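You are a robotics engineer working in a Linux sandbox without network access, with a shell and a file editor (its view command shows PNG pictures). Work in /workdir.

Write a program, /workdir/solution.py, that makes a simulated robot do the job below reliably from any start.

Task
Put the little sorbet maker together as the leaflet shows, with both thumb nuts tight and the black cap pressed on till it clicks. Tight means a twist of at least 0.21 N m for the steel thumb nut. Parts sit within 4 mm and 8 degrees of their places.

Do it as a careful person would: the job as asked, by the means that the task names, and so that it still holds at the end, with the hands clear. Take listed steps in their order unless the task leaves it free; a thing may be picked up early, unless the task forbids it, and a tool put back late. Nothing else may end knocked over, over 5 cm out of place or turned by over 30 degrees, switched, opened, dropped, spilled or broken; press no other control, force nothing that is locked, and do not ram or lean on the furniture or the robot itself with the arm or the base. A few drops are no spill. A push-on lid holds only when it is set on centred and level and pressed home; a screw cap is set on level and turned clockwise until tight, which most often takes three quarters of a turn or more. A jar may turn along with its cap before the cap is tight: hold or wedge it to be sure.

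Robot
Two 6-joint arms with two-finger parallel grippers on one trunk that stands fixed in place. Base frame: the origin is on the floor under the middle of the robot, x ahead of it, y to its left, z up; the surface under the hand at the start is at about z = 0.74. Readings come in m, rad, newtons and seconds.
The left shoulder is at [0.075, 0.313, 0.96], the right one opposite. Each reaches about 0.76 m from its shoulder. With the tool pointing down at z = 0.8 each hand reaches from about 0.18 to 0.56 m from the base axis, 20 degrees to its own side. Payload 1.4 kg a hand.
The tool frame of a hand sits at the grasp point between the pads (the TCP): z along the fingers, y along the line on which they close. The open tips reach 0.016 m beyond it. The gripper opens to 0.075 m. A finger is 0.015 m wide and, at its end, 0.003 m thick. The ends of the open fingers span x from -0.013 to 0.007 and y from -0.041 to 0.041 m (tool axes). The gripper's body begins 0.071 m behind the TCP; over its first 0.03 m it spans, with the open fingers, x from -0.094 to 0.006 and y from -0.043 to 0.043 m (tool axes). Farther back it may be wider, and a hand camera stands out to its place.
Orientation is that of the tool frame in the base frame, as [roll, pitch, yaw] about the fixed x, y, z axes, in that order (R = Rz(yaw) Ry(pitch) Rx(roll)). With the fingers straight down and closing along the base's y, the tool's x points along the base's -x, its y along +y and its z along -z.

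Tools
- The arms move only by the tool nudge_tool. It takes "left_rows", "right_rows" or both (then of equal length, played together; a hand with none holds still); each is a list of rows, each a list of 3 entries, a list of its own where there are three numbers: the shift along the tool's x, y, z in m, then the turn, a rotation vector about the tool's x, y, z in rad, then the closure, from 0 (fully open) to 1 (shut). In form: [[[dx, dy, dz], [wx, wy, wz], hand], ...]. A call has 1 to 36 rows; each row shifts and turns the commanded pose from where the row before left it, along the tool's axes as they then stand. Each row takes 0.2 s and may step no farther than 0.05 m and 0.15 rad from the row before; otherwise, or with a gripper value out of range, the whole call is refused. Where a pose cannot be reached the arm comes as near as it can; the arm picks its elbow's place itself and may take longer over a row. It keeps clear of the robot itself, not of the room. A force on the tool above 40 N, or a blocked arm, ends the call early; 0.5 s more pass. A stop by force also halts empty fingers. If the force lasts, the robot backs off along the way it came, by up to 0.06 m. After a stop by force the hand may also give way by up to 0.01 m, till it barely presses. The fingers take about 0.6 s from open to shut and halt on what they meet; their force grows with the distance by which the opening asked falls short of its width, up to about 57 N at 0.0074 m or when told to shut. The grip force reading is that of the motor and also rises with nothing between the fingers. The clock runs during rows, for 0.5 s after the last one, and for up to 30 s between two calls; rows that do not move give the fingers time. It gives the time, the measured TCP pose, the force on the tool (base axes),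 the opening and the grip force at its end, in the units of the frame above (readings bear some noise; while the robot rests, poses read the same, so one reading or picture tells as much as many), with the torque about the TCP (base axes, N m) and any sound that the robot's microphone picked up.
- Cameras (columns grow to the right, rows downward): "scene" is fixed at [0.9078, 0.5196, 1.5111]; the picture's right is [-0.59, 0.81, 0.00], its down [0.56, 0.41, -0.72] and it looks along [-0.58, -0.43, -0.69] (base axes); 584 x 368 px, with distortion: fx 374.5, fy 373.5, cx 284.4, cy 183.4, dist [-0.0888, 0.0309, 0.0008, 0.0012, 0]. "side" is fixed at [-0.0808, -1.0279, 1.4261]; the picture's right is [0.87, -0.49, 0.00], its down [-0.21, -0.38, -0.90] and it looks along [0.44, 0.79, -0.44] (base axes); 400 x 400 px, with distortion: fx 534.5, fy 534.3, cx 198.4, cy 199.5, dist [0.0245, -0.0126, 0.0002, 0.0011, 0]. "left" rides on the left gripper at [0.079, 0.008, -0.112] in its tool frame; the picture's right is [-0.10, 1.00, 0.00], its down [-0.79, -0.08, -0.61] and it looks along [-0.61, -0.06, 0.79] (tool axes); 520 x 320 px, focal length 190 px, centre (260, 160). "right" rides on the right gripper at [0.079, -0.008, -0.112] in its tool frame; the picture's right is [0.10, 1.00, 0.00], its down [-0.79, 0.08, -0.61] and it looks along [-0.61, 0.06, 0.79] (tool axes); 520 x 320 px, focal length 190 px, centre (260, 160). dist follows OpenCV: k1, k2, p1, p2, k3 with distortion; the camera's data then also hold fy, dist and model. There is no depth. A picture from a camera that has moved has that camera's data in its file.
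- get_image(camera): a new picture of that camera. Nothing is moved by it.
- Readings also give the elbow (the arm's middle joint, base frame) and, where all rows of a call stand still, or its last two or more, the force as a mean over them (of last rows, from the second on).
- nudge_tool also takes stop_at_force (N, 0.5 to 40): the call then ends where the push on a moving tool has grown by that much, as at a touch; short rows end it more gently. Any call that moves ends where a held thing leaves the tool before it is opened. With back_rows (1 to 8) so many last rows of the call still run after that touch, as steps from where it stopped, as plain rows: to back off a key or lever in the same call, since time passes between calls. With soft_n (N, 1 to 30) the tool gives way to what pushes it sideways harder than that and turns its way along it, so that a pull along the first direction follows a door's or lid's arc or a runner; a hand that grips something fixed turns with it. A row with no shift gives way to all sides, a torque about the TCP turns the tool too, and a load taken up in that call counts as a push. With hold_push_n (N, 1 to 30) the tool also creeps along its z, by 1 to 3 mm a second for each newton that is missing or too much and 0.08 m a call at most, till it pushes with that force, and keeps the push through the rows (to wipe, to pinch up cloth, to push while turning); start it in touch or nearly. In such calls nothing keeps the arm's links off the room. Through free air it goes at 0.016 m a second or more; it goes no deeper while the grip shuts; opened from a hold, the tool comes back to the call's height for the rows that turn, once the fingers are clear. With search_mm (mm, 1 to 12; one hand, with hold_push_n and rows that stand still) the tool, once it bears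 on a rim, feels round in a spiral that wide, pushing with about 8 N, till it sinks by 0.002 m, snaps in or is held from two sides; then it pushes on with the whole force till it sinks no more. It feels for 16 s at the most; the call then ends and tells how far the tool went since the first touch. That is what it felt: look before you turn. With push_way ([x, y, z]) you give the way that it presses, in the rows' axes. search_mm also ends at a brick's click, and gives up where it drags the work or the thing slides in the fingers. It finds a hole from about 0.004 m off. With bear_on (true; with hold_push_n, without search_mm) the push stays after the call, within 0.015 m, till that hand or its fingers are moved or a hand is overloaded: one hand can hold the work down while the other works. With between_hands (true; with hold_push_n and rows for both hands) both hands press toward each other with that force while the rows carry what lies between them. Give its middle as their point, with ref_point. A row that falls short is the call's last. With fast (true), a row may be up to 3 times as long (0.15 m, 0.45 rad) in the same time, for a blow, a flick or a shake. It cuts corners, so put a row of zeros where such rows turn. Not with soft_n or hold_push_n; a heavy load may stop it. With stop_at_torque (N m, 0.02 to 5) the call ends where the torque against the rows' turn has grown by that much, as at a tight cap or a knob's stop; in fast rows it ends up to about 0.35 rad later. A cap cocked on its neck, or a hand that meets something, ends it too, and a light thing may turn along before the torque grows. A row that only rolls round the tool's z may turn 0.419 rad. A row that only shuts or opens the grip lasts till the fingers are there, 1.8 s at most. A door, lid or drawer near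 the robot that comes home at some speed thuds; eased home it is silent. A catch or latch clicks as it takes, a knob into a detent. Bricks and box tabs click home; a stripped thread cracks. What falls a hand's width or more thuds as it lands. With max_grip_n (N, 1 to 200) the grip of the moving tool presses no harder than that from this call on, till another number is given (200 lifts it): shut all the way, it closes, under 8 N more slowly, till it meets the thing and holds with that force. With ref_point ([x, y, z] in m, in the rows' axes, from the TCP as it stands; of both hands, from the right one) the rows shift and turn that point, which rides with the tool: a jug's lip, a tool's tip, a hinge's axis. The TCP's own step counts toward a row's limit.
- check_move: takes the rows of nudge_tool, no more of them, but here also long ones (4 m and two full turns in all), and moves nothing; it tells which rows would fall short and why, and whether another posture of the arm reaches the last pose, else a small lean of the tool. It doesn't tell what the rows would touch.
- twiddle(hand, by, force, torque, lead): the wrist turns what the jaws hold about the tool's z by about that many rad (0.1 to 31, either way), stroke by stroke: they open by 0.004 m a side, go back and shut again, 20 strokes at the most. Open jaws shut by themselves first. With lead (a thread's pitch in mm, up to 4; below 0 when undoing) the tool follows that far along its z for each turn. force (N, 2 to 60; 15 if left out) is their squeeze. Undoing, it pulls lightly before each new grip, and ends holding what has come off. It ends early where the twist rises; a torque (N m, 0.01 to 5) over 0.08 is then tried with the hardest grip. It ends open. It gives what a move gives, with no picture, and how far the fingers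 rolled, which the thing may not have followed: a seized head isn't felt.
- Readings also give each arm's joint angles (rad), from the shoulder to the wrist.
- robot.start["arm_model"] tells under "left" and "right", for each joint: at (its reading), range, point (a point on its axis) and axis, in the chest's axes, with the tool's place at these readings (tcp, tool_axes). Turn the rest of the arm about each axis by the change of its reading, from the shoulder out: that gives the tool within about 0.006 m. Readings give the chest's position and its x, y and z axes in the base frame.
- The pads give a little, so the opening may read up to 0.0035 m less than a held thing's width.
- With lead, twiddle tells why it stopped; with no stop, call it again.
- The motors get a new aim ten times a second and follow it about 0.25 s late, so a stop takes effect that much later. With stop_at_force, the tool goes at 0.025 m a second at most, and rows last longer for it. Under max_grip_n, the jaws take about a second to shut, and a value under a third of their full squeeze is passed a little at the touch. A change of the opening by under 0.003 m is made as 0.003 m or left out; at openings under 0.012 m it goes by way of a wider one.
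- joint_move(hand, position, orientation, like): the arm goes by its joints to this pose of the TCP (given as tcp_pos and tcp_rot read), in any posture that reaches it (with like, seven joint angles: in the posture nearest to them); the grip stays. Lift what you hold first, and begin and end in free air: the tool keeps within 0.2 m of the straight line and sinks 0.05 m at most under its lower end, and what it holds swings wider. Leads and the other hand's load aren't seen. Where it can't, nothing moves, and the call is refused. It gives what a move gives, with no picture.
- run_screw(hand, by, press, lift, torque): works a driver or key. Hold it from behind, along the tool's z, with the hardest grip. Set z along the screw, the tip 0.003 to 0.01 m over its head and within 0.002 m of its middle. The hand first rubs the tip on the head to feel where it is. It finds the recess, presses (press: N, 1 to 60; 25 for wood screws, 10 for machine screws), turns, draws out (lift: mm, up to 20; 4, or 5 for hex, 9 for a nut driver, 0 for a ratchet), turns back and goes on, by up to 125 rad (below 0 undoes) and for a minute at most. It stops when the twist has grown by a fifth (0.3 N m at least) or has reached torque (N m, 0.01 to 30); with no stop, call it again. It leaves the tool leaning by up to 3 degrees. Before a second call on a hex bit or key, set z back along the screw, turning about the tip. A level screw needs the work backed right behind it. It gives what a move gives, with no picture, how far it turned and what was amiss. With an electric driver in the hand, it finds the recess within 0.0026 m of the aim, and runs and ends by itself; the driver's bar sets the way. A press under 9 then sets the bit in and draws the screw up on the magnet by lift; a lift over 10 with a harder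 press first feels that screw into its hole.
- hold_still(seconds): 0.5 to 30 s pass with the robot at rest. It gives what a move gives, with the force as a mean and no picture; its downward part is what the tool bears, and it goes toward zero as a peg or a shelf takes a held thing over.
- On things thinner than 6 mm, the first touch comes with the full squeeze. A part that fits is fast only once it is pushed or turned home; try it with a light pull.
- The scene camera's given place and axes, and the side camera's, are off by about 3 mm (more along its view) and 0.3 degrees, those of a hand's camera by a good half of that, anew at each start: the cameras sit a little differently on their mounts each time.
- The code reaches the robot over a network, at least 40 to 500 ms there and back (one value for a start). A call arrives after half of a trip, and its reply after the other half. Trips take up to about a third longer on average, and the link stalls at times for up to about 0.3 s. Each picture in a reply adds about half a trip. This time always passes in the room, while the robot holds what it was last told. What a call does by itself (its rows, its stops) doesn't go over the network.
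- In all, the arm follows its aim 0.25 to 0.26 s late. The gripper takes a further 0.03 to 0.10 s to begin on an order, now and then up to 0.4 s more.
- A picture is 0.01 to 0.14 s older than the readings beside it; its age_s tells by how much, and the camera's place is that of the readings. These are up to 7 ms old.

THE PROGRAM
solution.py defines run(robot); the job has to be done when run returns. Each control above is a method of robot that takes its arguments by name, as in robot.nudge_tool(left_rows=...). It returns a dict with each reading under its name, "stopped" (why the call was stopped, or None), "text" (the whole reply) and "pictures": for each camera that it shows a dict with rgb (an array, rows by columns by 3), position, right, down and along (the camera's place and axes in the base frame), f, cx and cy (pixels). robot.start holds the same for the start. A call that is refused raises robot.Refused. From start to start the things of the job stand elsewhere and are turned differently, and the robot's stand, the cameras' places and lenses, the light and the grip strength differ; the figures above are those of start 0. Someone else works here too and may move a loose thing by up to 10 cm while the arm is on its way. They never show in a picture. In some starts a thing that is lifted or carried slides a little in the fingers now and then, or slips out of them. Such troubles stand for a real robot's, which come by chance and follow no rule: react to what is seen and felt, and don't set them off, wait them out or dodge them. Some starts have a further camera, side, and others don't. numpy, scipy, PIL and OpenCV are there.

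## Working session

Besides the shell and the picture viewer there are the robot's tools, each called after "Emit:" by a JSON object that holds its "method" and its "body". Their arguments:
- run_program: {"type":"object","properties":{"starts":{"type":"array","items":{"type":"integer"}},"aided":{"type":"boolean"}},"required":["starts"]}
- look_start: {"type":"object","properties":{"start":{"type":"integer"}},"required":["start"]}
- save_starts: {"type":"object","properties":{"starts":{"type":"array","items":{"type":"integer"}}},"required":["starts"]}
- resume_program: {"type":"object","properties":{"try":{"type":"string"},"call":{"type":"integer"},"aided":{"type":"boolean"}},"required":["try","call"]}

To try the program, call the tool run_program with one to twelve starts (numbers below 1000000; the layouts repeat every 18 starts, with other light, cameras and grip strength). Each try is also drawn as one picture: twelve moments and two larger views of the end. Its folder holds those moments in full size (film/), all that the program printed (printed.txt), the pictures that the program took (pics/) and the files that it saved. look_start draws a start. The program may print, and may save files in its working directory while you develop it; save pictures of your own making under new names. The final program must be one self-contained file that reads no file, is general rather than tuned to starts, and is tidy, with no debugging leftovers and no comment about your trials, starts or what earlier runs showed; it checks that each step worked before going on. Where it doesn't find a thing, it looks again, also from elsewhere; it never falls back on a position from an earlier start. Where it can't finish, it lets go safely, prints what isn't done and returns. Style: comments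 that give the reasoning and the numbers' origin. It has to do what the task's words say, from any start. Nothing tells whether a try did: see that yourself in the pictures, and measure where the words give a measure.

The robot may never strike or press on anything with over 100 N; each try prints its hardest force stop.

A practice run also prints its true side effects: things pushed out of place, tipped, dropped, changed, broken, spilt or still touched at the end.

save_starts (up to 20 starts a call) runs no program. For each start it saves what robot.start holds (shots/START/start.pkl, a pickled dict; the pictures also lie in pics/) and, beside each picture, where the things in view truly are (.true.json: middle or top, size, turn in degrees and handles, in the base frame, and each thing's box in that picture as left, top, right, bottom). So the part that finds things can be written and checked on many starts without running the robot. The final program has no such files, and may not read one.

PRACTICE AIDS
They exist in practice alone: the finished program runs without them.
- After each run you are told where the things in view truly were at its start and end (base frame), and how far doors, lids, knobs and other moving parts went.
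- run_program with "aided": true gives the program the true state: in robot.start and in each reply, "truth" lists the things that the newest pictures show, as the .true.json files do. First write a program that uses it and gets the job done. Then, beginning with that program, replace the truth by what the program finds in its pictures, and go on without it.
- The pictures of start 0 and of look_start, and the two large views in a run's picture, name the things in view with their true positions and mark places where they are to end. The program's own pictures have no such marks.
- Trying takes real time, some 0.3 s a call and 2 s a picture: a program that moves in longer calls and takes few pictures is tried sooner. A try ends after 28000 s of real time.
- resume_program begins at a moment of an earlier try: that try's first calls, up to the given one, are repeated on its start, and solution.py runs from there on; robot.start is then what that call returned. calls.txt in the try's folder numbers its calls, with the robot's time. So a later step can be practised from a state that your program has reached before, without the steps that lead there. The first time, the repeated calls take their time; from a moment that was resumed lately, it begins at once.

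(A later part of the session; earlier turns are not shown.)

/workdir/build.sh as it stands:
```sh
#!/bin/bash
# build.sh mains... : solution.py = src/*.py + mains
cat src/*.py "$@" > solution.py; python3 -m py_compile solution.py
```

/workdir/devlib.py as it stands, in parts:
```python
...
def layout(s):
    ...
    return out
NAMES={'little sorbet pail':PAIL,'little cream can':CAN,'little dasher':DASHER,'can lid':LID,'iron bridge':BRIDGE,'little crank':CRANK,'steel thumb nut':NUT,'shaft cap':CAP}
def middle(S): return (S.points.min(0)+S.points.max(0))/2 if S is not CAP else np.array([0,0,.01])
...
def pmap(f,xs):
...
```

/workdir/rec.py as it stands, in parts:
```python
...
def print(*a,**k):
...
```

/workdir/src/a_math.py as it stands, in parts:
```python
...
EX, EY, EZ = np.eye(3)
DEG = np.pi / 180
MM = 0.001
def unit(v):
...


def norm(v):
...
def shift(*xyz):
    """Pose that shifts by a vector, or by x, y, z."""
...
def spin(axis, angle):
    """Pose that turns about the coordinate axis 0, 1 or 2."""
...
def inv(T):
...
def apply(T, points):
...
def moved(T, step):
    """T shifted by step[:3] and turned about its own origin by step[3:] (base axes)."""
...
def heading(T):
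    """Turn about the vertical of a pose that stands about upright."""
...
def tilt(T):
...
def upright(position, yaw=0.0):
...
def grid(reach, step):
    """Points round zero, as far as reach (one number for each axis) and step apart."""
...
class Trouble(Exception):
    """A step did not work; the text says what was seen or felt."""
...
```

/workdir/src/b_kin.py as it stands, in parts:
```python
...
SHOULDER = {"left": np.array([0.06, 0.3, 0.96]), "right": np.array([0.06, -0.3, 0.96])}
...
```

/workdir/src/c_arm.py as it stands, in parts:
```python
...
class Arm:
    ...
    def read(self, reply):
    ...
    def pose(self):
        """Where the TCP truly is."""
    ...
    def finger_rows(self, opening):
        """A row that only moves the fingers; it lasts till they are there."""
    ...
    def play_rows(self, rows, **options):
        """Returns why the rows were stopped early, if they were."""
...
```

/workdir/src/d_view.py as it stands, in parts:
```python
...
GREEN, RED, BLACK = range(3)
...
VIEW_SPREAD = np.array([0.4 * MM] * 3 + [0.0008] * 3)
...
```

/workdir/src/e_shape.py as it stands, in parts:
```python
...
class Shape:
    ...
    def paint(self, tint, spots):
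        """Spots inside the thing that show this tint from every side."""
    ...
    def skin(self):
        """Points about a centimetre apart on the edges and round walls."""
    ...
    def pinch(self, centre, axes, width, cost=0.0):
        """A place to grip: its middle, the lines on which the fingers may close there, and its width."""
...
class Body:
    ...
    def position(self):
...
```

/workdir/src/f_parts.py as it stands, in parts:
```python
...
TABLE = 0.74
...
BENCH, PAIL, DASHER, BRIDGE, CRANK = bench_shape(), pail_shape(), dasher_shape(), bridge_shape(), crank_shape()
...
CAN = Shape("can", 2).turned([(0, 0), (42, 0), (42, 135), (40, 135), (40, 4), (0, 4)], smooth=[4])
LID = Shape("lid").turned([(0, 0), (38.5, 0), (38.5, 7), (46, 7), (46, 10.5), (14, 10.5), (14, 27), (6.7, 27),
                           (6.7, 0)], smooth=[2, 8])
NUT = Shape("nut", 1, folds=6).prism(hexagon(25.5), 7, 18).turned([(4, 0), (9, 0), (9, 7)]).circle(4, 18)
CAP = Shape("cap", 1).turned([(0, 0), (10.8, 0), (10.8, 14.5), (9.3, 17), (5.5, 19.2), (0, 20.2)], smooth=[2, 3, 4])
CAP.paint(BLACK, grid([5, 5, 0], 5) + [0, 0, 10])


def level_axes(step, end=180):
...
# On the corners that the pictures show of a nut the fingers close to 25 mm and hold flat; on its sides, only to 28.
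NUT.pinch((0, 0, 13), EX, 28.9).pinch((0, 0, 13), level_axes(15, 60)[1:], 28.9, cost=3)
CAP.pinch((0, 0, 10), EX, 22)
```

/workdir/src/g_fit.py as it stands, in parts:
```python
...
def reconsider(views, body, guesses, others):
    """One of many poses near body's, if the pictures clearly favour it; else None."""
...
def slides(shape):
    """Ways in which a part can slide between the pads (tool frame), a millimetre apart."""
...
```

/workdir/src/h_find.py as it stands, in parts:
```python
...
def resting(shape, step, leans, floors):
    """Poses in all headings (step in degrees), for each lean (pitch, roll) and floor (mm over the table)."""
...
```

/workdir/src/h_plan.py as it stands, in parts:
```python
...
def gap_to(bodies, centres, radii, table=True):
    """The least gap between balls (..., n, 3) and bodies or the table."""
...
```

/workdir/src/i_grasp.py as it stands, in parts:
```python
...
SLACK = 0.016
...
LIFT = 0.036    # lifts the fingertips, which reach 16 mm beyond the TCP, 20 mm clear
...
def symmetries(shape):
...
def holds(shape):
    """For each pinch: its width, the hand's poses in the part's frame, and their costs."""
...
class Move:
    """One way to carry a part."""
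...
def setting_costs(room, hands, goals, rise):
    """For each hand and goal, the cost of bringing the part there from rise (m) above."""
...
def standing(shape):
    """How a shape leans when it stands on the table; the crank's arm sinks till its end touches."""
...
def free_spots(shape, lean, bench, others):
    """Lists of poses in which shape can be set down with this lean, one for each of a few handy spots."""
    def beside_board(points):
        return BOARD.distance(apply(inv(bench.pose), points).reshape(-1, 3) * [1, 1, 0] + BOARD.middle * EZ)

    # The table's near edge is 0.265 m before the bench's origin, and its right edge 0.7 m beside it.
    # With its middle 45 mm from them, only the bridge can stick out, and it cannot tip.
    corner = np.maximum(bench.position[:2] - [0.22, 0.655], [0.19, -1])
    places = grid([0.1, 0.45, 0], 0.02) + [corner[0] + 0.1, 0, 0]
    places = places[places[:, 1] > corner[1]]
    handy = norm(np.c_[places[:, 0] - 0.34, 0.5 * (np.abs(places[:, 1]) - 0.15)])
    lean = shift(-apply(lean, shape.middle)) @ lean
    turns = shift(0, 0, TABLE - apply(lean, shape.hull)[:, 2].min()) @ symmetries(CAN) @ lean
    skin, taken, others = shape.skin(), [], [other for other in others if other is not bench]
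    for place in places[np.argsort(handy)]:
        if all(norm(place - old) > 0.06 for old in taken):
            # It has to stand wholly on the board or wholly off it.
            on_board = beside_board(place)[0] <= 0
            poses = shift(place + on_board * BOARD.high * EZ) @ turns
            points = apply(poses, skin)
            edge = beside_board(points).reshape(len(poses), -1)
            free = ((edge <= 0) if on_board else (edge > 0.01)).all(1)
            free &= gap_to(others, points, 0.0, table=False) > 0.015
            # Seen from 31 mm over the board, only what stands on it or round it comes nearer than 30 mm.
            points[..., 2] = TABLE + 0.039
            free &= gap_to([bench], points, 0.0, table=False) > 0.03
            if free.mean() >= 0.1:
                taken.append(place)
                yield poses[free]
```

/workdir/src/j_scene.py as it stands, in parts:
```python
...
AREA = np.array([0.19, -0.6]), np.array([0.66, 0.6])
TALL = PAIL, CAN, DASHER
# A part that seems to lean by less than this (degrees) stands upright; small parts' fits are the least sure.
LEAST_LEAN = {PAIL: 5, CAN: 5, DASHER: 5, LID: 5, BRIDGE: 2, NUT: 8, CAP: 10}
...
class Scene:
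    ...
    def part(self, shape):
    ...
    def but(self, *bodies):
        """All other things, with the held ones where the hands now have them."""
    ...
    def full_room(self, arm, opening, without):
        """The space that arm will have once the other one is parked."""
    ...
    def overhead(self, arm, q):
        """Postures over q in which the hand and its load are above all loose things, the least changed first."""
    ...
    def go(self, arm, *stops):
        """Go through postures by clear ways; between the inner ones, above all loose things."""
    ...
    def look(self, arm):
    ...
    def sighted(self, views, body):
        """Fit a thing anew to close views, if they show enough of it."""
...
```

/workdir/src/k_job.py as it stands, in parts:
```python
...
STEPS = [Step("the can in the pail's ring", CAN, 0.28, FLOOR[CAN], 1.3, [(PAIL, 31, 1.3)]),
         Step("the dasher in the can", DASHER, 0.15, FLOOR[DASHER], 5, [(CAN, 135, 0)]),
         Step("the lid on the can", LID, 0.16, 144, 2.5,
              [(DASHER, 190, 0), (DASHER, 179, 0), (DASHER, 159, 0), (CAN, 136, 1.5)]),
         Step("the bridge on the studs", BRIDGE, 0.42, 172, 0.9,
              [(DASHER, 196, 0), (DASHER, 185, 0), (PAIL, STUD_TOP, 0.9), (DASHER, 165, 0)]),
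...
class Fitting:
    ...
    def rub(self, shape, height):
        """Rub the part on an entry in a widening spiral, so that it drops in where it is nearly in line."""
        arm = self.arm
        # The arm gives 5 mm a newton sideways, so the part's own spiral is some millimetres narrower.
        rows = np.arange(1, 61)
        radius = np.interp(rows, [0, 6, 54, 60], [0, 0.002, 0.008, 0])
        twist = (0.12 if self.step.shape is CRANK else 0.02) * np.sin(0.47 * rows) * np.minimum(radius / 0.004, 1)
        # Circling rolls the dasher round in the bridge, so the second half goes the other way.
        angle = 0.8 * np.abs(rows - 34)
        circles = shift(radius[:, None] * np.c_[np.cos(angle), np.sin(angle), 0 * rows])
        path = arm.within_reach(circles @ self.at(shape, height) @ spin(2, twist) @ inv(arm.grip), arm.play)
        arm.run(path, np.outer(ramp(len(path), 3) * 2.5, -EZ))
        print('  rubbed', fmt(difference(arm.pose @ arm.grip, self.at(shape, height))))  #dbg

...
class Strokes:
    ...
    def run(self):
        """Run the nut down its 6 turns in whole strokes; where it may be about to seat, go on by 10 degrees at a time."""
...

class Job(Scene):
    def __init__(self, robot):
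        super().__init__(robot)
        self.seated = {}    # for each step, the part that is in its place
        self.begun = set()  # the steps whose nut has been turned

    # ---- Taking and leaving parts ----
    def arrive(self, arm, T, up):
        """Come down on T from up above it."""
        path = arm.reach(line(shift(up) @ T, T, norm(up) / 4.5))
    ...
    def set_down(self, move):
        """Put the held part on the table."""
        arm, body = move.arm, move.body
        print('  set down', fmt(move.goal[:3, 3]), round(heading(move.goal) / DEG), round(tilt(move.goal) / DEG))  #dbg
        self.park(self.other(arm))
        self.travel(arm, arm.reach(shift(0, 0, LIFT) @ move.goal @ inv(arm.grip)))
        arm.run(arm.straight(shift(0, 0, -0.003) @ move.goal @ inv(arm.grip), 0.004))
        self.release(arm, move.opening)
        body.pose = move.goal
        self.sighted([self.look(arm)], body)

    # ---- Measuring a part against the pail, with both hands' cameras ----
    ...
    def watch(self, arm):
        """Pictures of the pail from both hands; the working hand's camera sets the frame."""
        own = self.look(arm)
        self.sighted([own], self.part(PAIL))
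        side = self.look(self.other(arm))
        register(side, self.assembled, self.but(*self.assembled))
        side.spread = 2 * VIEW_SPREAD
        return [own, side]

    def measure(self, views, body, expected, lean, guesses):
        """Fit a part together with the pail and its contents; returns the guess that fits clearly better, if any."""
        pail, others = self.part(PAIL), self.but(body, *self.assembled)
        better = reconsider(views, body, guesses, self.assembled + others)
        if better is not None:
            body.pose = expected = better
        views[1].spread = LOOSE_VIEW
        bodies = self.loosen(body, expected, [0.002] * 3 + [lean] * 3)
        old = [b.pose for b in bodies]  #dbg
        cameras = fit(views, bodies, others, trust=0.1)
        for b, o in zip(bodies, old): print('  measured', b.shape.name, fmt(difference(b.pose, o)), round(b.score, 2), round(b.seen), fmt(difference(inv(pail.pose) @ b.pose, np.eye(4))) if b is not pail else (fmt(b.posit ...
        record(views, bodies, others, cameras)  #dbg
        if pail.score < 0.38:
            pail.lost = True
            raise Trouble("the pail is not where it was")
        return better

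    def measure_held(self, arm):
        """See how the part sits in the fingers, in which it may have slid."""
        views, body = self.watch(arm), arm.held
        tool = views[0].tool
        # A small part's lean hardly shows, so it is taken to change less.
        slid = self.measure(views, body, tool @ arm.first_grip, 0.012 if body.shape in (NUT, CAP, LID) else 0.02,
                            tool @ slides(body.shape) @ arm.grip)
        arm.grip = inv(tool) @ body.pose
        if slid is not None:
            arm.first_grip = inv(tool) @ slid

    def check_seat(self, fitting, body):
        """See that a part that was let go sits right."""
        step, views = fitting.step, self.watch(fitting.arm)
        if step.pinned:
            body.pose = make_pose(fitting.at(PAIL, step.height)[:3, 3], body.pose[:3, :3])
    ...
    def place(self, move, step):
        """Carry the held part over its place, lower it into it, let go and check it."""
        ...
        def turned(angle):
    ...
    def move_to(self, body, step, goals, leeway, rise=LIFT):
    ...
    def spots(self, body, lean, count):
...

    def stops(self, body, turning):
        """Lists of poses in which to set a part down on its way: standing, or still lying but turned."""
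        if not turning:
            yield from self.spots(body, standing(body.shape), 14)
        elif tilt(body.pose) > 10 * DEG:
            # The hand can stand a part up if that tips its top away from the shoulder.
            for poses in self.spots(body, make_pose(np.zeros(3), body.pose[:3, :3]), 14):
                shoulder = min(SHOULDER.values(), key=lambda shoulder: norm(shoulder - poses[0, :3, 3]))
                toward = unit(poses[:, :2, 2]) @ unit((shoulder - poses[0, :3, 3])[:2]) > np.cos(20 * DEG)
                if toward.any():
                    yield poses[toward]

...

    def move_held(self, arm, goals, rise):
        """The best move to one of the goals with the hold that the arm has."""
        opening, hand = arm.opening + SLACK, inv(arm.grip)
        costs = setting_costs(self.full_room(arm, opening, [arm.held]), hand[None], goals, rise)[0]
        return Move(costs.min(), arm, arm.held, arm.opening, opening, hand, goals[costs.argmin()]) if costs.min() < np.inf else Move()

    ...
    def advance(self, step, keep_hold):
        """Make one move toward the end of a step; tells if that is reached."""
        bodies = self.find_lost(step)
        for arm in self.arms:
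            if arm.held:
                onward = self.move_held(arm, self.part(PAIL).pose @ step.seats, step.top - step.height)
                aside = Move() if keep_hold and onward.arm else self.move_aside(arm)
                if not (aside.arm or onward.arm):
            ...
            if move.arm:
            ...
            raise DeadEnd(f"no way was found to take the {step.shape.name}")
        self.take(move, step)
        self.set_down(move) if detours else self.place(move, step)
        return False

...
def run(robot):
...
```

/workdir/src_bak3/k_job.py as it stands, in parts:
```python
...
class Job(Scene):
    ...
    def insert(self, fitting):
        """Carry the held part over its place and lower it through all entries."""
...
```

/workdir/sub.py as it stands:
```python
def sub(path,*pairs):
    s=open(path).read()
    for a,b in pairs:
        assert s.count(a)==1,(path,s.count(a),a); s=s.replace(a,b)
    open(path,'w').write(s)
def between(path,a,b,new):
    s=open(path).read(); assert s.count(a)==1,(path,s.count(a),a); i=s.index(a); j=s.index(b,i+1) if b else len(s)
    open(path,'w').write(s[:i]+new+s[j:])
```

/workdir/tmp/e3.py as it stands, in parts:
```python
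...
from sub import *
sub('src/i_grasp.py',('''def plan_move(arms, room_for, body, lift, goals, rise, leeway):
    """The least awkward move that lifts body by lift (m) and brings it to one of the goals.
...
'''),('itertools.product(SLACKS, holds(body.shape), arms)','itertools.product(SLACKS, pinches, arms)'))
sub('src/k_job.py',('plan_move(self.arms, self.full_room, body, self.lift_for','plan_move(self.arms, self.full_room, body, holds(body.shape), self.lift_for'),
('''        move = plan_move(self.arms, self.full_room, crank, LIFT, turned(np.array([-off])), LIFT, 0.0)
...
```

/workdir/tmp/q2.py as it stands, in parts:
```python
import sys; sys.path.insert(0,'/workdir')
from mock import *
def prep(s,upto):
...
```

```bash
cd /workdir; rm -rf src_bak6; cp -r src src_bak6; cat > tmp/e1.py <<'E'
import sys; sys.path.insert(0,'/workdir')
from sub import *
K='src/k_job.py'
between(K,'    def stops(self, body, turning):','    def move_held(','''    def stops(self, body, last):
        """Lists of poses in which to set a part down on its way: standing, or still lying but turned."""
        if last:
            yield from self.spots(body, standing(body.shape), 14)
        if tilt(body.pose) > 10 * DEG:
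            # The hand can stand a part up if that tips its top away from the shoulder.
            for poses in self.spots(body, body.pose, 14):
                shoulder = min(SHOULDER.values(), key=lambda shoulder: norm(shoulder - poses[0, :3, 3]))
                toward = unit(poses[:, :2, 2]) @ unit((shoulder - poses[0, :3, 3])[:2]) > np.cos(20 * DEG)
                if toward.any():
                    yield poses[toward]

    def lay_down(self, body, step, leeway):
        """A move that lays an upside-down part on its side; failing that, one that brings it to a handier spot."""
        # Over the table the hand can tip by 88 degrees at most, so the part has to fall the last of the way.
        leans = *spin(0, np.array([100, -100, 108]) * DEG), body.pose
        moves = (self.move_to(body, step, poses, leeway) for lean in leans for poses in self.spots(body, lean, 8))
        return next((move for move in moves if move.arm), Move())

    def first_move(self, body, step, detours, leeway=0.0):
        """The first move of the best way to the seat with so many stops on the table."""
        if tilt(body.pose) > 120 * DEG:
            return self.lay_down(body, step, leeway) if detours == 2 else Move()
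        if not detours:
            return self.move_to(body, step, self.part(PAIL).pose @ step.seats, leeway, step.top - step.height)
        best, start, turns = Move(), body.pose, symmetries(body.shape)
        for poses in self.stops(body, last=detours == 1):
            while len(poses) and (move := self.move_to(body, step, poses, leeway)).arm:
                body.pose = move.goal
                cost, body.pose = move.cost + self.first_move(body, step, detours - 1).cost, start
                if cost < best.cost:
                    best = dataclasses.replace(move, cost=cost)
                # Next, the headings that differ from this one by 30 degrees or more.
                poses = poses[(poses[:, :3, 0] @ (move.goal @ turns)[:, :3, 0].T).max(1) < np.cos(20 * DEG)]
            if best.arm:
                break
        return best

''')
sub(K,('''        body.pose = move.goal
        self.sighted([self.look(arm)], body)
''','''        # What does not stand may roll or tip when it is let go.
        body.pose, body.lost = move.goal, tilt(move.goal) > 10 * DEG
        self.sighted([self.look(arm)], body)
'''),
('''        # A small part's lean hardly shows, so it is taken to change less.
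        slid = self.measure(views, body, tool @ arm.first_grip, 0.012 if body.shape in (NUT, CAP, LID) else 0.02,
                            tool @ slides(body.shape) @ arm.grip)
        arm.grip = inv(tool) @ body.pose
        if slid is not None:
            arm.first_grip = inv(tool) @ slid
''','''        # A small part's lean hardly shows, so it is taken to change less.
        lean = 0.012 if body.shape in (NUT, CAP, LID) else 0.02
        # A long slide is followed up in several goes.
        for _ in range(3):
            slid = self.measure(views, body, tool @ arm.first_grip, lean, tool @ slides(body.shape) @ arm.grip)
            arm.grip = inv(tool) @ body.pose
            if slid is not None:
                arm.first_grip = inv(tool) @ slid
            if body.score > 0.65:
                break
'''),
('''        side.spread = 2 * VIEW_SPREAD
        return [own, side]''','''        return [own, side]'''),
('''        better = reconsider(views''','''        views[1].spread = 2 * VIEW_SPREAD
        better = reconsider(views'''))
I='src/i_grasp.py'
sub(I,('''    lean = shift(-apply(lean, shape.middle)) @ lean
    turns = shift(0, 0, TABLE''','''    lean = shift(-apply(lean, shape.middle)) @ lean
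    spare = 0.01 * (shape in TALL)      # a tall part must not come to stand on an edge, even if it has slid
    turns = shift(0, 0, TABLE'''),
("(edge > 0.01)).all(1)","(edge > 0.01 + spare)).all(1)"),("((edge <= 0) if","((edge <= 0) if"),
("table=False) > 0.015","table=False) > 0.015 + spare"))
sub('src/j_scene.py',("TALL = PAIL, CAN, DASHER\n",""))
sub('src/f_parts.py',("CAP.paint(BLACK, grid([5, 5, 0], 5) + [0, 0, 10])\n","CAP.paint(BLACK, grid([5, 5, 0], 5) + [0, 0, 10])\nTALL = PAIL, CAN, DASHER\n"))
E
python3 tmp/e1.py; cat > tmp/u2.py <<'E'
import sys; sys.path.insert(0,'/workdir'); sys.path.insert(0,'/workdir/tmp')
from q2 import *
CASES={'nut180':(4,(180,0)),'nut90':(4,(90,0)),'nut63':(4,(63,0)),'cap180':(7,(180,0)),'cap90':(7,(90,0)),'crank88':(6,(0,88)),'crank180':(6,(-40,180)),'dasher':(1,(0,80)),'bridge90':(3,(0,90)),'bridge180':(3,(0,180)),'can90':(0,(90,0)),'nut0':(4,(0,0)),'cap0':(7,(0,0)),'lid0':(2,(0,0))}
def f(a):
    name,seed=a; rng=np.random.default_rng(seed); s=int(rng.integers(18)); k,lean=CASES[name]; J=prep(s,k); step=STEPS[k]; o=[]
    body=[b for b in J.things if b.shape is step.shape and b not in J.assembled][0]; c=body.position.copy()
    for _ in range(1000):
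        P=resting(body.shape,360,[lean],[0])[0]; P=shift(*(c[:2]+rng.normal(0,.05,2)),0)@spin(2,rng.uniform(0,7))@P
        if gap_to(J.but(body),apply(P,body.shape.skin()),0.,table=False)>0.002 and P[0,3]>J.part(BENCH).position[0]-.24: break
    body.pose=P; t0=time.time(); res='FAIL'
    for _ in range(5):
        for leeway,detours in itertools.product((0,.003),range(3)):
            m=J.first_move(body,step,detours,leeway)
            if m.arm: break
        else: break
        o.append('%s l%g d%d c%.0f p%.0f/%.0f t%.0f'%(m.arm.side[0],leeway*1e3,detours,m.cost,np.arccos(-(body.pose@m.hand)[2,2])/DEG,np.arccos(-(m.goal@m.hand)[2,2])/DEG,tilt(m.goal)/DEG))
        if not detours: res='ok'; break
        body.pose=m.goal
        if 95*DEG<tilt(m.goal)<120*DEG:
            z=unit(m.goal[:3,2]*[1,1,0]); ax=np.cross(m.goal[:3,2],z); body.pose=moved(m.goal,np.r_[0,0,0,unit(ax)*(tilt(m.goal)-np.pi/2)]); body.pose[2,3]-=apply(body.pose,body.shape.hull)[:,2].min()-apply(m.goal,body.shape.hull)[:,2].min()
    r='%s %d L%d at %s %s %.0fs  '%(name,seed,s,P[:2,3].round(2),res,time.time()-t0)+' > '.join(o); print(r,flush=True)
pmap(f,[(n,s) for n in sys.argv[2:] for s in range(int(sys.argv[1]))])
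E
time timeout 560 python3 tmp/u2.py 6 nut180 nut90 cap180 cap90
```

```text
nut180 0 L15 at [0.44 0.14] ok 124s  r l3 d2 c4 p36/44 t100 > l l3 d0 c13 p32/78 t0
nut180 1 L8 at [0.34 0.3 ] FAIL 365s  l l0 d2 c7 p0/0 t180 > r l0 d2 c7 p0/0 t180 > r l0 d2 c7 p0/0 t180 > r l0 d2 c7 p0/0 t180 > r l0 d2 c7 p0/0 t180
nut180 2 L15 at [0.43 0.19] FAIL 321s  l l0 d2 c11 p0/0 t180 > l l0 d2 c7 p0/0 t180 > l l0 d2 c7 p0/0 t180 > l l0 d2 c7 p0/0 t180 > l l0 d2 c7 p0/0 t180
real	9m20.012s
user	0m0.359s
sys	0m0.055s
```

```bash
cd /workdir; cat > tmp/u3.py <<'E'
import sys; sys.path.insert(0,'/workdir'); sys.path.insert(0,'/workdir/tmp')
from q2 import *
s=8
for k in (4,7):
  J=prep(s,k); step=STEPS[k]
  body=[b for b in J.things if b.shape is step.shape and b not in J.assembled][0]
  for lean in (180,108,100,90,0):
    poses=next(J.spots(body,spin(0,lean*DEG),1)); print(body.shape.name,lean,poses[0,:3,3].round(3),len(poses))
    for kk,(width,hands,costs) in enumerate(holds(body.shape)[:1]):
      for arm in J.arms:
        t=time.time(); room=J.full_room(arm,width+SLACK,[body]); c=setting_costs(room,hands,poses,LIFT); H=poses[0]@hands; y=poses[0][:3,0]
        pitch=np.round(np.arctan2(H[:,2,0],-H[:,2,2])/DEG); ok=np.isfinite(c).any(1)
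        print('  ',arm.side,'%.1fs'%(time.time()-t),ok.sum(),{int(p):int(np.isfinite(c[pitch==p]).any(0).sum()) for p in sorted(set(pitch[ok]))})
E
python3 tmp/u3.py; grep -n "FINGER" -A3 src/b_kin.py src/d_view.py | head -30
```

```text
nut 180 [ 0.339 -0.14   0.758] 24
   left 0.5s 4 {0: 8, 6: 6}
   right 0.7s 4 {0: 24, 6: 16}
nut 108 [ 0.339 -0.131  0.758] 24
   left 0.6s 98 {-48: 14, -42: 14, -36: 15, -30: 15, -24: 13, -18: 16, -12: 16, -6: 6, 0: 8, 6: 6, 12: 7, 18: 7, 24: 4, 30: 4, 36: 4, 42: 2}
   right 0.9s 102 {-48: 20, -42: 22, -36: 24, -30: 24, -24: 24, -18: 24, -12: 24, -6: 24, 0: 24, 6: 16, 12: 16, 18: 16, 24: 16, 30: 17, 36: 16, 42: 14}
nut 100 [ 0.339 -0.131  0.756] 24
   left 0.6s 92 {-50: 7, -46: 7, -44: 7, -40: 6, -38: 8, -34: 7, -32: 8, -28: 7, -26: 7, -22: 8, -20: 9, -16: 9, -14: 11, -10: 11, -8: 6, -4: 5, -2: 5, 2: 5, 4: 3, 8: 3, 10: 4, 14: 4, 16: 3, 20: 4, 22: 2, 26: 2, 28: 2, 32: 2, 34: 2, 38: 2, 40: 1}
   right 0.9s 95 {-50: 10, -46: 10, -44: 11, -40: 11, -38: 11, -34: 12, -32: 12, -28: 12, -26: 14, -22: 14, -20: 14, -16: 14, -14: 14, -10: 14, -8: 14, -4: 14, -2: 16, 2: 17, 4: 10, 8: 10, 10: 9, 14: 9, 16: 9, 20: 8, 22: 8, 26: 8, 28: 9, 32: 8, 34: 8, 38: 8, 40: 8, 44: 6}
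nut 90 [ 0.339 -0.131  0.753] 24
   left 0.6s 93 {-48: 14, -42: 14, -36: 15, -30: 15, -24: 13, -18: 16, -12: 16, -6: 6, 0: 8, 6: 6, 12: 7, 18: 7, 24: 4, 30: 4, 36: 4, 42: 1}
   right 0.9s 96 {-48: 20, -42: 22, -36: 23, -30: 24, -24: 24, -18: 24, -12: 24, -6: 24, 0: 23, 6: 16, 12: 16, 18: 16, 24: 16, 30: 17, 36: 16, 42: 13}
nut 0 [ 0.339 -0.14   0.74 ] 24
   left 0.6s 92 {-48: 14, -42: 14, -36: 16, -30: 16, -24: 14, -18: 16, -12: 16, -6: 6, 0: 8, 6: 6, 12: 8, 18: 6, 24: 4, 30: 4, 36: 4, 42: 2}
   right 0.9s 96 {-48: 20, -42: 22, -36: 24, -30: 24, -24: 24, -18: 24, -12: 24, -6: 24, 0: 24, 6: 16, 12: 16, 18: 16, 24: 16, 30: 18, 36: 16, 42: 14}
cap 180 [ 0.339 -0.14   0.76 ] 24
   left 0.6s 60 {-48: 10, -42: 10, -36: 12, -30: 12, -24: 14, -18: 16, -12: 16, -6: 6, 0: 6, 6: 4, 12: 6, 18: 6, 24: 4, 30: 4, 36: 4}
   right 0.9s 64 {-48: 18, -42: 20, -36: 20, -30: 24, -24: 24, -18: 24, -12: 24, -6: 24, 0: 24, 6: 16, 12: 16, 18: 16, 24: 16, 30: 18, 36: 16, 42: 14}
cap 108 [ 0.339 -0.13   0.755] 24
   left 0.6s 80 {-48: 10, -42: 10, -36: 12, -30: 12, -24: 14, -18: 16, -12: 16, -6: 6, 0: 6, 6: 4, 12: 6, 18: 6, 24: 4, 30: 4, 36: 4, 42: 2}
   right 1.0s 84 {-48: 18, -42: 20, -36: 20, -30: 24, -24: 24, -18: 24, -12: 24, -6: 24, 0: 24, 6: 16, 12: 16, 18: 16, 24: 16, 30: 18, 36: 16, 42: 14}
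cap 100 [ 0.339 -0.13   0.753] 24
   left 0.6s 78 {-46: 5, -44: 5, -40: 5, -38: 5, -34: 6, -32: 6, -28: 6, -26: 7, -22: 7, -20: 8, -16: 9, -14: 10, -10: 11, -8: 8, -4: 3, -2: 3, 2: 2, 4: 2, 8: 3, 10: 3, 14: 3, 16: 3, 20: 2, 22: 2, 26: 2, 28: 2, 32: 2, 34: 2, 38: 2, 40: 2}
   right 1.0s 79 {-46: 9, -44: 10, -40: 10, -38: 10, -34: 10, -32: 12, -28: 12, -26: 13, -22: 14, -20: 14, -16: 14, -14: 14, -10: 14, -8: 14, -4: 15, -2: 15, 2: 13, 4: 11, 8: 8, 10: 8, 14: 8, 16: 8, 20: 8, 22: 8, 26: 8, 28: 8, 32: 9, 34: 9, 38: 7, 40: 7, 44: 7}
cap 90 [ 0.339 -0.13   0.751] 24
   left 0.7s 62 {-48: 10, -42: 10, -36: 12, -30: 12, -24: 14, -18: 16, -12: 16, -6: 6, 0: 6, 6: 4, 12: 6, 18: 6, 24: 4, 30: 4, 36: 4}
   right 1.0s 66 {-48: 18, -42: 20, -36: 20, -30: 24, -24: 24, -18: 24, -12: 24, -6: 24, 0: 24, 6: 16, 12: 16, 18: 16, 24: 16, 30: 18, 36: 16, 42: 14}
cap 0 [ 0.339 -0.14   0.74 ] 24
   left 0.7s 60 {-48: 10, -42: 10, -36: 12, -30: 12, -24: 14, -18: 16, -12: 16, -6: 6, 0: 6, 6: 4, 12: 6, 18: 6, 24: 4, 30: 4, 36: 4}
   right 0.9s 64 {-48: 18, -42: 20, -36: 20, -30: 24, -24: 24, -18: 24, -12: 24, -6: 24, 0: 24, 6: 16, 12: 16, 18: 16, 24: 16, 30: 18, 36: 16, 42: 14}
src/d_view.py:6:FINGER = np.array([[16, -5, 5, 3], [0, -13, 7, 7], [-55, -64, 13, 25], [-69, -94, 13, 27]]) * MM
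src/d_view.py-7-
src/d_view.py-8-
src/d_view.py-9-def gripper_corners(opening):
--
src/d_view.py:11:    finger = np.array([[x, opening / 2 + y, z] for z, *xs, thick in FINGER for x in xs for y in (0, thick)])
src/d_view.py-12-    body = np.array(list(itertools.product([-0.094, 0.01], [-0.043, 0.043], [-0.069, -0.105])))
src/d_view.py-13-    return [finger, finger * [1, -1, 1], body]
src/d_view.py-14-
```

```bash
cd /workdir; cat > tmp/e2.py <<'E'
import sys; sys.path.insert(0,'/workdir')
from sub import *
K='src/k_job.py'
between(K,'    def lay_down(self, body, step, leeway):','    def first_move(','''    def lay_down(self, body, step):
        """A move that lays an upside-down part on its side; failing that, one that brings it to a handier spot."""
        # Over the table the hand can tip by 90 degrees at most, so the part has to fall the last of the way.
        leans = *spin(0, np.array([100, 108] if body.shape.folds != 1 else [100, -100]) * DEG), body.pose
        moves = (self.move_to(body, step, poses, 3 * MM) for lean in leans for poses in self.spots(body, lean, 4))
        return next((move for move in moves if move.arm), Move())

''')
sub(K,("self.lay_down(body, step, leeway) if","self.lay_down(body, step) if"))
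sub('src/f_parts.py',("level_axes(15, 60)[1:], 28.9, cost=3)","level_axes(15, 60)[1:], 28.9, cost=3).pinch((0, 0, 9), EX, 28.9, cost=6)"))
E
python3 tmp/e2.py; time timeout 570 python3 tmp/u2.py 6 nut180 cap180 nut90 cap90
```

```text
nut180 1 L8 at [0.34 0.3 ] ok 3s  l l0 d2 c6 p42/38 t100 > r l0 d0 c2 p12/78 t0
nut180 0 L15 at [0.44 0.14] ok 46s  r l0 d2 c4 p36/44 t100 > l l3 d0 c13 p32/78 t0
nut180 2 L15 at [0.43 0.19] ok 48s  l l0 d2 c5 p30/50 t100 > l l3 d0 c13 p32/78 t0
nut180 4 L13 at [0.36 0.12] ok 2s  l l0 d2 c4 p36/44 t100 > l l0 d0 c2 p6/84 t0
nut180 5 L12 at [0.46 0.43] ok 2s  l l0 d2 c5 p36/44 t100 > r l0 d0 c2 p6/84 t0
nut180 3 L14 at [0.24 0.45] ok 36s  l l0 d2 c13 p42/40 t100 > l l0 d1 c5 p36/36 t90 > l l0 d0 c2 p24/66 t0
cap180 1 L8 at [0.3  0.24] ok 3s  l l0 d2 c3 p48/32 t100 > r l0 d0 c3 p30/60 t0
cap180 2 L15 at [0.42 0.23] ok 25s  l l0 d2 c3 p42/38 t100 > r l0 d1 c13 p19/19 t90 > l l0 d0 c3 p42/48 t0
cap180 0 L15 at [0.44 0.28] ok 65s  l l0 d2 c3 p42/38 t100 > r l3 d1 c10 p50/42 t0 > l l0 d0 c3 p30/30 t0
cap180 3 L14 at [0.24 0.23] ok 30s  r l0 d2 c3 p42/38 t100 > l l0 d1 c14 p36/36 t90 > l l0 d0 c8 p23/72 t0
cap180 5 L12 at [0.37 0.23] ok 3s  r l0 d2 c3 p48/32 t100 > l l0 d0 c3 p18/72 t0
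cap180 4 L13 at [0.5  0.11] FAIL 57s  
nut90 1 L8 at [0.33 0.3 ] ok 1s  l l0 d0 c5 p18/72 t0
nut90 0 L15 at [0.43 0.14] ok 57s  l l3 d0 c6 p31/84 t0
nut90 3 L14 at [0.24 0.46] ok 1s  l l0 d0 c10 p23/72 t0
nut90 4 L13 at [0.35 0.12] ok 1s  l l0 d0 c5 p30/60 t0
nut90 5 L12 at [0.45 0.43] ok 29s  l l3 d0 c9 p12/78 t0
cap90 0 L15 at [0.43 0.28] ok 0s  l l0 d0 c3 p18/72 t0
cap90 1 L8 at [0.31 0.23] ok 1s  l l0 d0 c3 p18/72 t0
cap90 2 L15 at [0.41 0.22] ok 1s  l l0 d0 c3 p18/72 t0
nut90 2 L15 at [0.43 0.2 ] ok 70s  l l3 d0 c6 p31/84 t0
cap90 3 L14 at [0.25 0.24] FAIL 79s  
cap90 5 L12 at [0.38 0.23] ok 1s  l l0 d0 c3 p18/72 t0
cap90 4 L13 at [0.51 0.12] FAIL 110s  
real	6m4.283s
user	11m30.467s
sys	0m1.296s
```

```bash
cd /workdir; time timeout 570 python3 tmp/u2.py 6 crank88 dasher bridge90 bridge180 crank180
```

```text
crank88 0 L15 at [0.41 0.32] ok 1s  r l0 d0 c15 p30/84 t0
crank88 2 L15 at [0.4  0.33] ok 1s  r l0 d0 c15 p30/84 t0
crank88 1 L8 at [0.29 0.39] ok 10s  l l0 d1 c19 p15/15 t88 > l l0 d0 c8 p34/54 t0
crank88 4 L13 at [0.42 0.45] ok 0s  l l0 d0 c8 p16/72 t0
crank88 5 L12 at [0.35 0.17] ok 0s  l l0 d0 c8 p34/54 t0
dasher 0 L15 at [ 0.56 -0.19] ok 1s  r l0 d0 c0 p17/72 t0
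dasher 1 L8 at [ 0.45 -0.21] ok 0s  r l0 d0 c1 p30/78 t0
dasher 2 L15 at [ 0.49 -0.27] ok 0s  r l0 d0 c1 p15/84 t0
crank88 3 L14 at [0.25 0.5 ] FAIL 34s  
dasher 4 L13 at [ 0.39 -0.24] ok 1s  r l0 d0 c0 p20/60 t0
dasher 5 L12 at [ 0.38 -0.37] ok 0s  r l0 d0 c2 p30/84 t0
dasher 3 L14 at [ 0.26 -0.36] FAIL 52s  
bridge90 0 L15 at [0.6  0.33] FAIL 34s  
bridge90 1 L8 at [0.58 0.36] FAIL 10s  
bridge90 2 L15 at [0.52 0.12] FAIL 7s  
bridge90 4 L13 at [0.61 0.23] FAIL 3s  
bridge90 5 L12 at [0.44 0.15] FAIL 9s  
bridge180 0 L15 at [0.6  0.32] FAIL 4s  
bridge180 1 L8 at [0.47 0.32] FAIL 9s  
bridge180 2 L15 at [0.52 0.13] FAIL 7s  
bridge180 3 L14 at [0.39 0.26] FAIL 9s  
bridge180 4 L13 at [0.61 0.28] FAIL 4s  
bridge180 5 L12 at [0.55 0.35] FAIL 6s  
crank180 0 L15 at [0.39 0.35] FAIL 51s  l l0 d2 c2 p4/4 t140 > l l0 d2 c2 p4/4 t140 > l l0 d2 c2 p4/4 t140 > l l0 d2 c2 p4/4 t140 > l l0 d2 c2 p4/4 t140
crank180 1 L8 at [0.33 0.39] FAIL 45s  l l0 d2 c2 p2/2 t140 > r l0 d2 c2 p2/2 t140 > r l0 d2 c2 p2/2 t140 > r l0 d2 c2 p2/2 t140 > r l0 d2 c2 p2/2 t140
bridge90 3 L14 at [0.25 0.22] FAIL 166s  
crank180 2 L15 at [0.44 0.35] FAIL 50s  l l0 d2 c2 p4/4 t140 > l l0 d2 c2 p4/4 t140 > l l0 d2 c2 p4/4 t140 > l l0 d2 c2 p4/4 t140 > l l0 d2 c2 p4/4 t140
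crank180 3 L14 at [0.32 0.45] FAIL 53s  l l0 d2 c7 p10/10 t140 > r l0 d2 c2 p2/2 t140 > r l0 d2 c2 p2/2 t140 > r l0 d2 c2 p2/2 t140 > r l0 d2 c2 p2/2 t140
crank180 4 L13 at [0.35 0.33] FAIL 45s  l l0 d2 c2 p2/2 t140 > l l0 d2 c2 p2/2 t140 > l l0 d2 c2 p2/2 t140 > l l0 d2 c2 p2/2 t140 > l l0 d2 c2 p2/2 t140
crank180 5 L12 at [0.62 0.37] FAIL 41s  l l0 d2 c7 p18/18 t140 > r l0 d2 c2 p20/20 t140 > r l0 d2 c2 p2/2 t140 > r l0 d2 c2 p2/2 t140 > r l0 d2 c2 p2/2 t140
real	5m47.769s
user	11m24.872s
sys	0m1.384s
```

```bash
cd /workdir; cat > tmp/e3.py <<'E'
import sys; sys.path.insert(0,'/workdir')
from sub import *
K='src/k_job.py'
between(K,'    def lay_down(self, body, step):','    def first_move(','''    def tip_over(self, body, step):
        """A move that tips a part so far that it falls on its next side; failing that, one to a handier spot."""
        # Over the table the hand can tip by 90 degrees at most; a nut falls from 63 degrees on, the others sooner.
        leans = body.pose @ spin(0, np.array([80, 72, 0] if step.pinned else [50, -50, 0]) * DEG)
        moves = (self.move_to(body, step, poses, 3 * MM) for lean in leans for poses in self.spots(body, lean, 4))
        return next((move for move in moves if move.arm), Move())

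''')
sub(K,('''        if tilt(body.pose) > 120 * DEG:
            return self.lay_down(body, step) if''','''        if tilt(body.pose) > (60 if body.shape is BRIDGE else 120) * DEG:
            return self.tip_over(body, step) if'''))
sub('tmp/u2.py',("        if 95*DEG<","""        if body.shape is BRIDGE and tilt(m.goal)>35*DEG and abs(tilt(m.goal)-90*DEG)>.1: body.pose=upright([*m.goal[:2,3],TABLE],heading(m.goal))
        elif body.shape is CRANK and 100*DEG<tilt(m.goal)<135*DEG: body.pose=shift(*apply(m.goal,CRANK.middle)[:2],0)@spin(2,heading(m.goal))@resting(CRANK,360,[(0,88*np.sign(m.goal[2,1]))],[0])[0]
        elif 95*DEG<"""))
E
python3 tmp/e3.py; time timeout 570 python3 tmp/u2.py 6 bridge90 crank180 nut180
```

```text
bridge90 0 L15 at [0.6  0.33] FAIL 5s  l l0 d2 c8 p24/24 t90 > r l0 d2 c5 p6/6 t90 > r l0 d2 c5 p6/6 t90 > r l0 d2 c5 p6/6 t90 > r l0 d2 c5 p6/6 t90
bridge90 1 L8 at [0.58 0.36] FAIL 7s  l l0 d2 c6 p12/12 t90 > r l0 d2 c4 p6/6 t90 > r l0 d2 c4 p0/0 t90 > r l0 d2 c4 p0/0 t90 > r l0 d2 c4 p0/0 t90
bridge90 2 L15 at [0.52 0.12] FAIL 2s  
bridge90 4 L13 at [0.61 0.23] FAIL 1s  
bridge90 5 L12 at [0.44 0.15] FAIL 2s  
crank180 0 L15 at [0.39 0.35] ok 1s  l l0 d2 c6 p14/36 t119 > l l0 d0 c8 p40/48 t0
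bridge90 3 L14 at [0.25 0.22] FAIL 8s  r l0 d2 c5 p30/30 t90 > r l0 d2 c5 p30/30 t90 > r l0 d2 c5 p30/30 t90 > r l0 d2 c5 p30/30 t90 > r l0 d2 c5 p30/30 t90
crank180 1 L8 at [0.33 0.39] ok 1s  l l0 d2 c6 p14/36 t119 > l l0 d0 c10 p15/84 t0
crank180 2 L15 at [0.44 0.35] ok 1s  l l0 d2 c6 p14/36 t119 > l l0 d0 c8 p46/42 t0
crank180 4 L13 at [0.35 0.33] ok 1s  l l0 d2 c6 p14/36 t119 > l l0 d0 c8 p10/78 t0
crank180 5 L12 at [0.62 0.37] ok 3s  l l0 d2 c7 p40/16 t119 > r l0 d0 c8 p22/66 t0
crank180 3 L14 at [0.32 0.45] ok 13s  l l0 d2 c8 p57/20 t119 > r l0 d1 c18 p24/24 t88 > l l0 d0 c8 p22/66 t0
nut180 1 L8 at [0.34 0.3 ] ok 2s  l l0 d2 c6 p42/38 t100 > r l0 d0 c2 p12/78 t0
nut180 0 L15 at [0.44 0.14] ok 46s  r l0 d2 c4 p36/44 t100 > l l3 d0 c13 p32/78 t0
nut180 2 L15 at [0.43 0.19] ok 52s  l l0 d2 c5 p30/50 t100 > l l3 d0 c7 p16/84 t0
nut180 4 L13 at [0.36 0.12] ok 2s  l l0 d2 c4 p36/44 t100 > l l0 d0 c2 p36/54 t0
nut180 5 L12 at [0.46 0.43] ok 2s  l l0 d2 c5 p36/44 t100 > r l0 d0 c2 p6/84 t0
nut180 3 L14 at [0.24 0.45] ok 36s  l l0 d2 c10 p42/38 t100 > l l0 d1 c13 p28/28 t90 > l l0 d0 c2 p24/66 t0
real	1m50.027s
user	3m21.651s
sys	0m0.889s
```

```bash
cd /workdir; python3 - <<'E'
from sub import *
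K='src/k_job.py'
sub(K,("else [50, -50, 0]","else [50, -50, 35, -35, 0]"),
("""        twist = (0.12 if self.step.shape is CRANK else 0.02) * np.sin(0.47 * rows) * np.minimum(radius / 0.004, 1)
""","""        # The crank also has to find the square of the shaft, which may have turned under the lid.
        twist = (0.4 * np.sin(0.21 * rows) if self.step.shape is CRANK else 0.02 * np.sin(0.47 * rows)) * np.minimum(radius / 0.004, 1)
"""))
E
cat > drop.py <<'E'

_SAB={90:(15,dict(nut=['high'],cap=['high'])),91:(25,dict(crank=['high'],lid=['high'])),92:(40,dict(dasher=['low'],nut=['high','high'])),
      93:(-20,dict(can=['low'],cap=['high'],bridge=['high'])),94:(0,dict(dasher=['high'],nut=['high'])),95:(10,dict(cap=['high','high'],crank=['low'])),
      96:(-12,dict(nut=['low','high'],lid=['low'])),104:(-30,dict(crank=['high'],nut=['high'],cap=['low']))}
_off,_drops=_SAB.get(int(_os.getcwd().split('start')[-1].split('/')[0]) if 'start' in _os.getcwd() else -1,(0,{}))
STEPS[1].seats=STEPS[1].seats@spin(2,_off*DEG)
_take,_do=Job.take,Job.do
def take(self,move,step):
    _take(self,move,step); arm=move.arm
    if _drops.get(step.shape.name):
        how=_drops[step.shape.name].pop(0); print('SABOTAGE',how)
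        if how=='high': self.go(arm,[*self.overhead(arm,arm.goal),arm.goal][0])
        arm.held,held=None,arm.held
        arm.play_rows(arm.finger_rows(arm.opening+.012)+arm.finger_rows(arm.opening+.012)*2+arm.finger_rows(0)); arm.held=held
        raise Trouble('sabotage')
def do(self,step):
    _do(self,step)
    if step.shape is LID:
        d=self.part(DASHER); d.expected=d.expected@spin(2,-_off*DEG); d.pose=d.base.pose@d.expected
Job.take,Job.do=take,do
E
./build.sh rec.py drop.py; ls runs/024_start72; grep -n "cwd\|runs/" runs/024_start72/printed.txt | head; python3 mock.py 3 10 | tail -5
```

```text
calls.txt
film
film.png
log.pks
log.txt
pics
printed.txt
shots.pks
solution.py
state_0can.pkl
state_1dasher.pkl
state_2lid.pkl
state_3bridge.pkl
state_4nut.pkl
state_5nut.pkl
state_6crank.pkl
state_7cap.pkl
state_survey.pkl
                            ~~~~~~~~~~~~~~~~~~~^^^^^^^^^^^^^^^^^^^^^^^^^^^^^^^^^^^^^^^^^^^^^^^^^^^^^^^^^^^^^^^^^^
cv2.error: OpenCV(4.12.0) /io/opencv/modules/imgproc/src/imgwarp.cpp:3285: error: (-215:Assertion failed) _src.total() > 0 in function 'warpPerspective'

 calls 251 rows 3047 pics 62 cpu 54
10 can 38 | dasher 86 | lid 147 | bridge 202 | nut 438 | nut 674 | crank 712 | cap 815 calls 286 rows 3210 pics 79 cpu 51
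```

```bash
cd /workdir; python3 - <<'E'
from sub import *
K='src/k_job.py'
sub(K,("""        # What does not stand may roll or tip when it is let go.
        body.pose, body.lost = move.goal, tilt(move.goal) > 10 * DEG
""","""        body.pose = move.goal
"""),
("        if tilt(body.pose) > (60 if body.shape is BRIDGE else 120) * DEG:\n","        if overturned(body):\n"),
("""        self.take(move, step)
        self.set_down(move) if detours else self.place(move, step)
""","""        falls = overturned(move.body)
        self.take(move, step)
        self.set_down(move) if detours else self.place(move, step)
        move.body.lost = falls
"""),
("""class Job(Scene):
""",'''def overturned(body):
    """Whether a part lies so that no single move of the hand can stand it up."""
    return tilt(body.pose) > (60 if body.shape is BRIDGE else 120) * DEG


class Job(Scene):
'''))
from devlib import layout
P={s:layout(s)['little sorbet pail'][0]['centre'][:2] for s in range(18)}
s=open('drop.py').read()
a=s.index('_off,_drops='); b=s.index('_take,_do')
s=s[:a]+'_PAILS=%r\n_off,_drops=0,{}\n_run=run\ndef run(robot):\n    global _off,_drops\n    c=[t for t in robot.start["truth"] if t["name"]=="little sorbet pail"][0]["centre"]\n    L=min(_PAILS,key=lambda s:np.hypot(_PAILS[s][0]-c[0],_PAILS[s][1]-c[1]))\n    _off,_drops={k%%18:v for k,v in _SAB.items()}.get(L,(0,{})); print("layout",L,_off,_drops)\n    STEPS[1].seats=STEPS[1].seats@spin(2,_off*DEG)\n    _run(robot)\n'%P+s[b:]
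open('drop.py','w').write(s)
print(P)
E
./build.sh rec.py drop.py; python3 mock.py 3 6 | tail -5
```

```text
{0: [0.402, -0.028], 1: [0.484, -0.027], 2: [0.486, 0.09], 3: [0.415, -0.084], 4: [0.398, 0.059], 5: [0.398, -0.053], 6: [0.447, -0.12], 7: [0.461, 0.059], 8: [0.353, 0.059], 9: [0.322, -0.036], 10: [0.406, -0.141], 11: [0.468, 0.008], 12: [0.479, 0.015], 13: [0.511, -0.005], 14: [0.421, 0.014], 15: [0.478, 0.012], 16: [0.418, -0.176], 17: [0.452, 0.017]}
 3 can 40 | dasher 89 | lid 146 | bridge 200 | nut 458 | nut 689 | crank 761 | cap 856 calls 309 rows 3333 pics 82 cpu 71
 6 can 39 | dasher 88 | lid 147 | bridge 200 | nut 447 | nut 693 | crank 780 | cap 888 calls 315 rows 3476 pics 82 cpu 62
```

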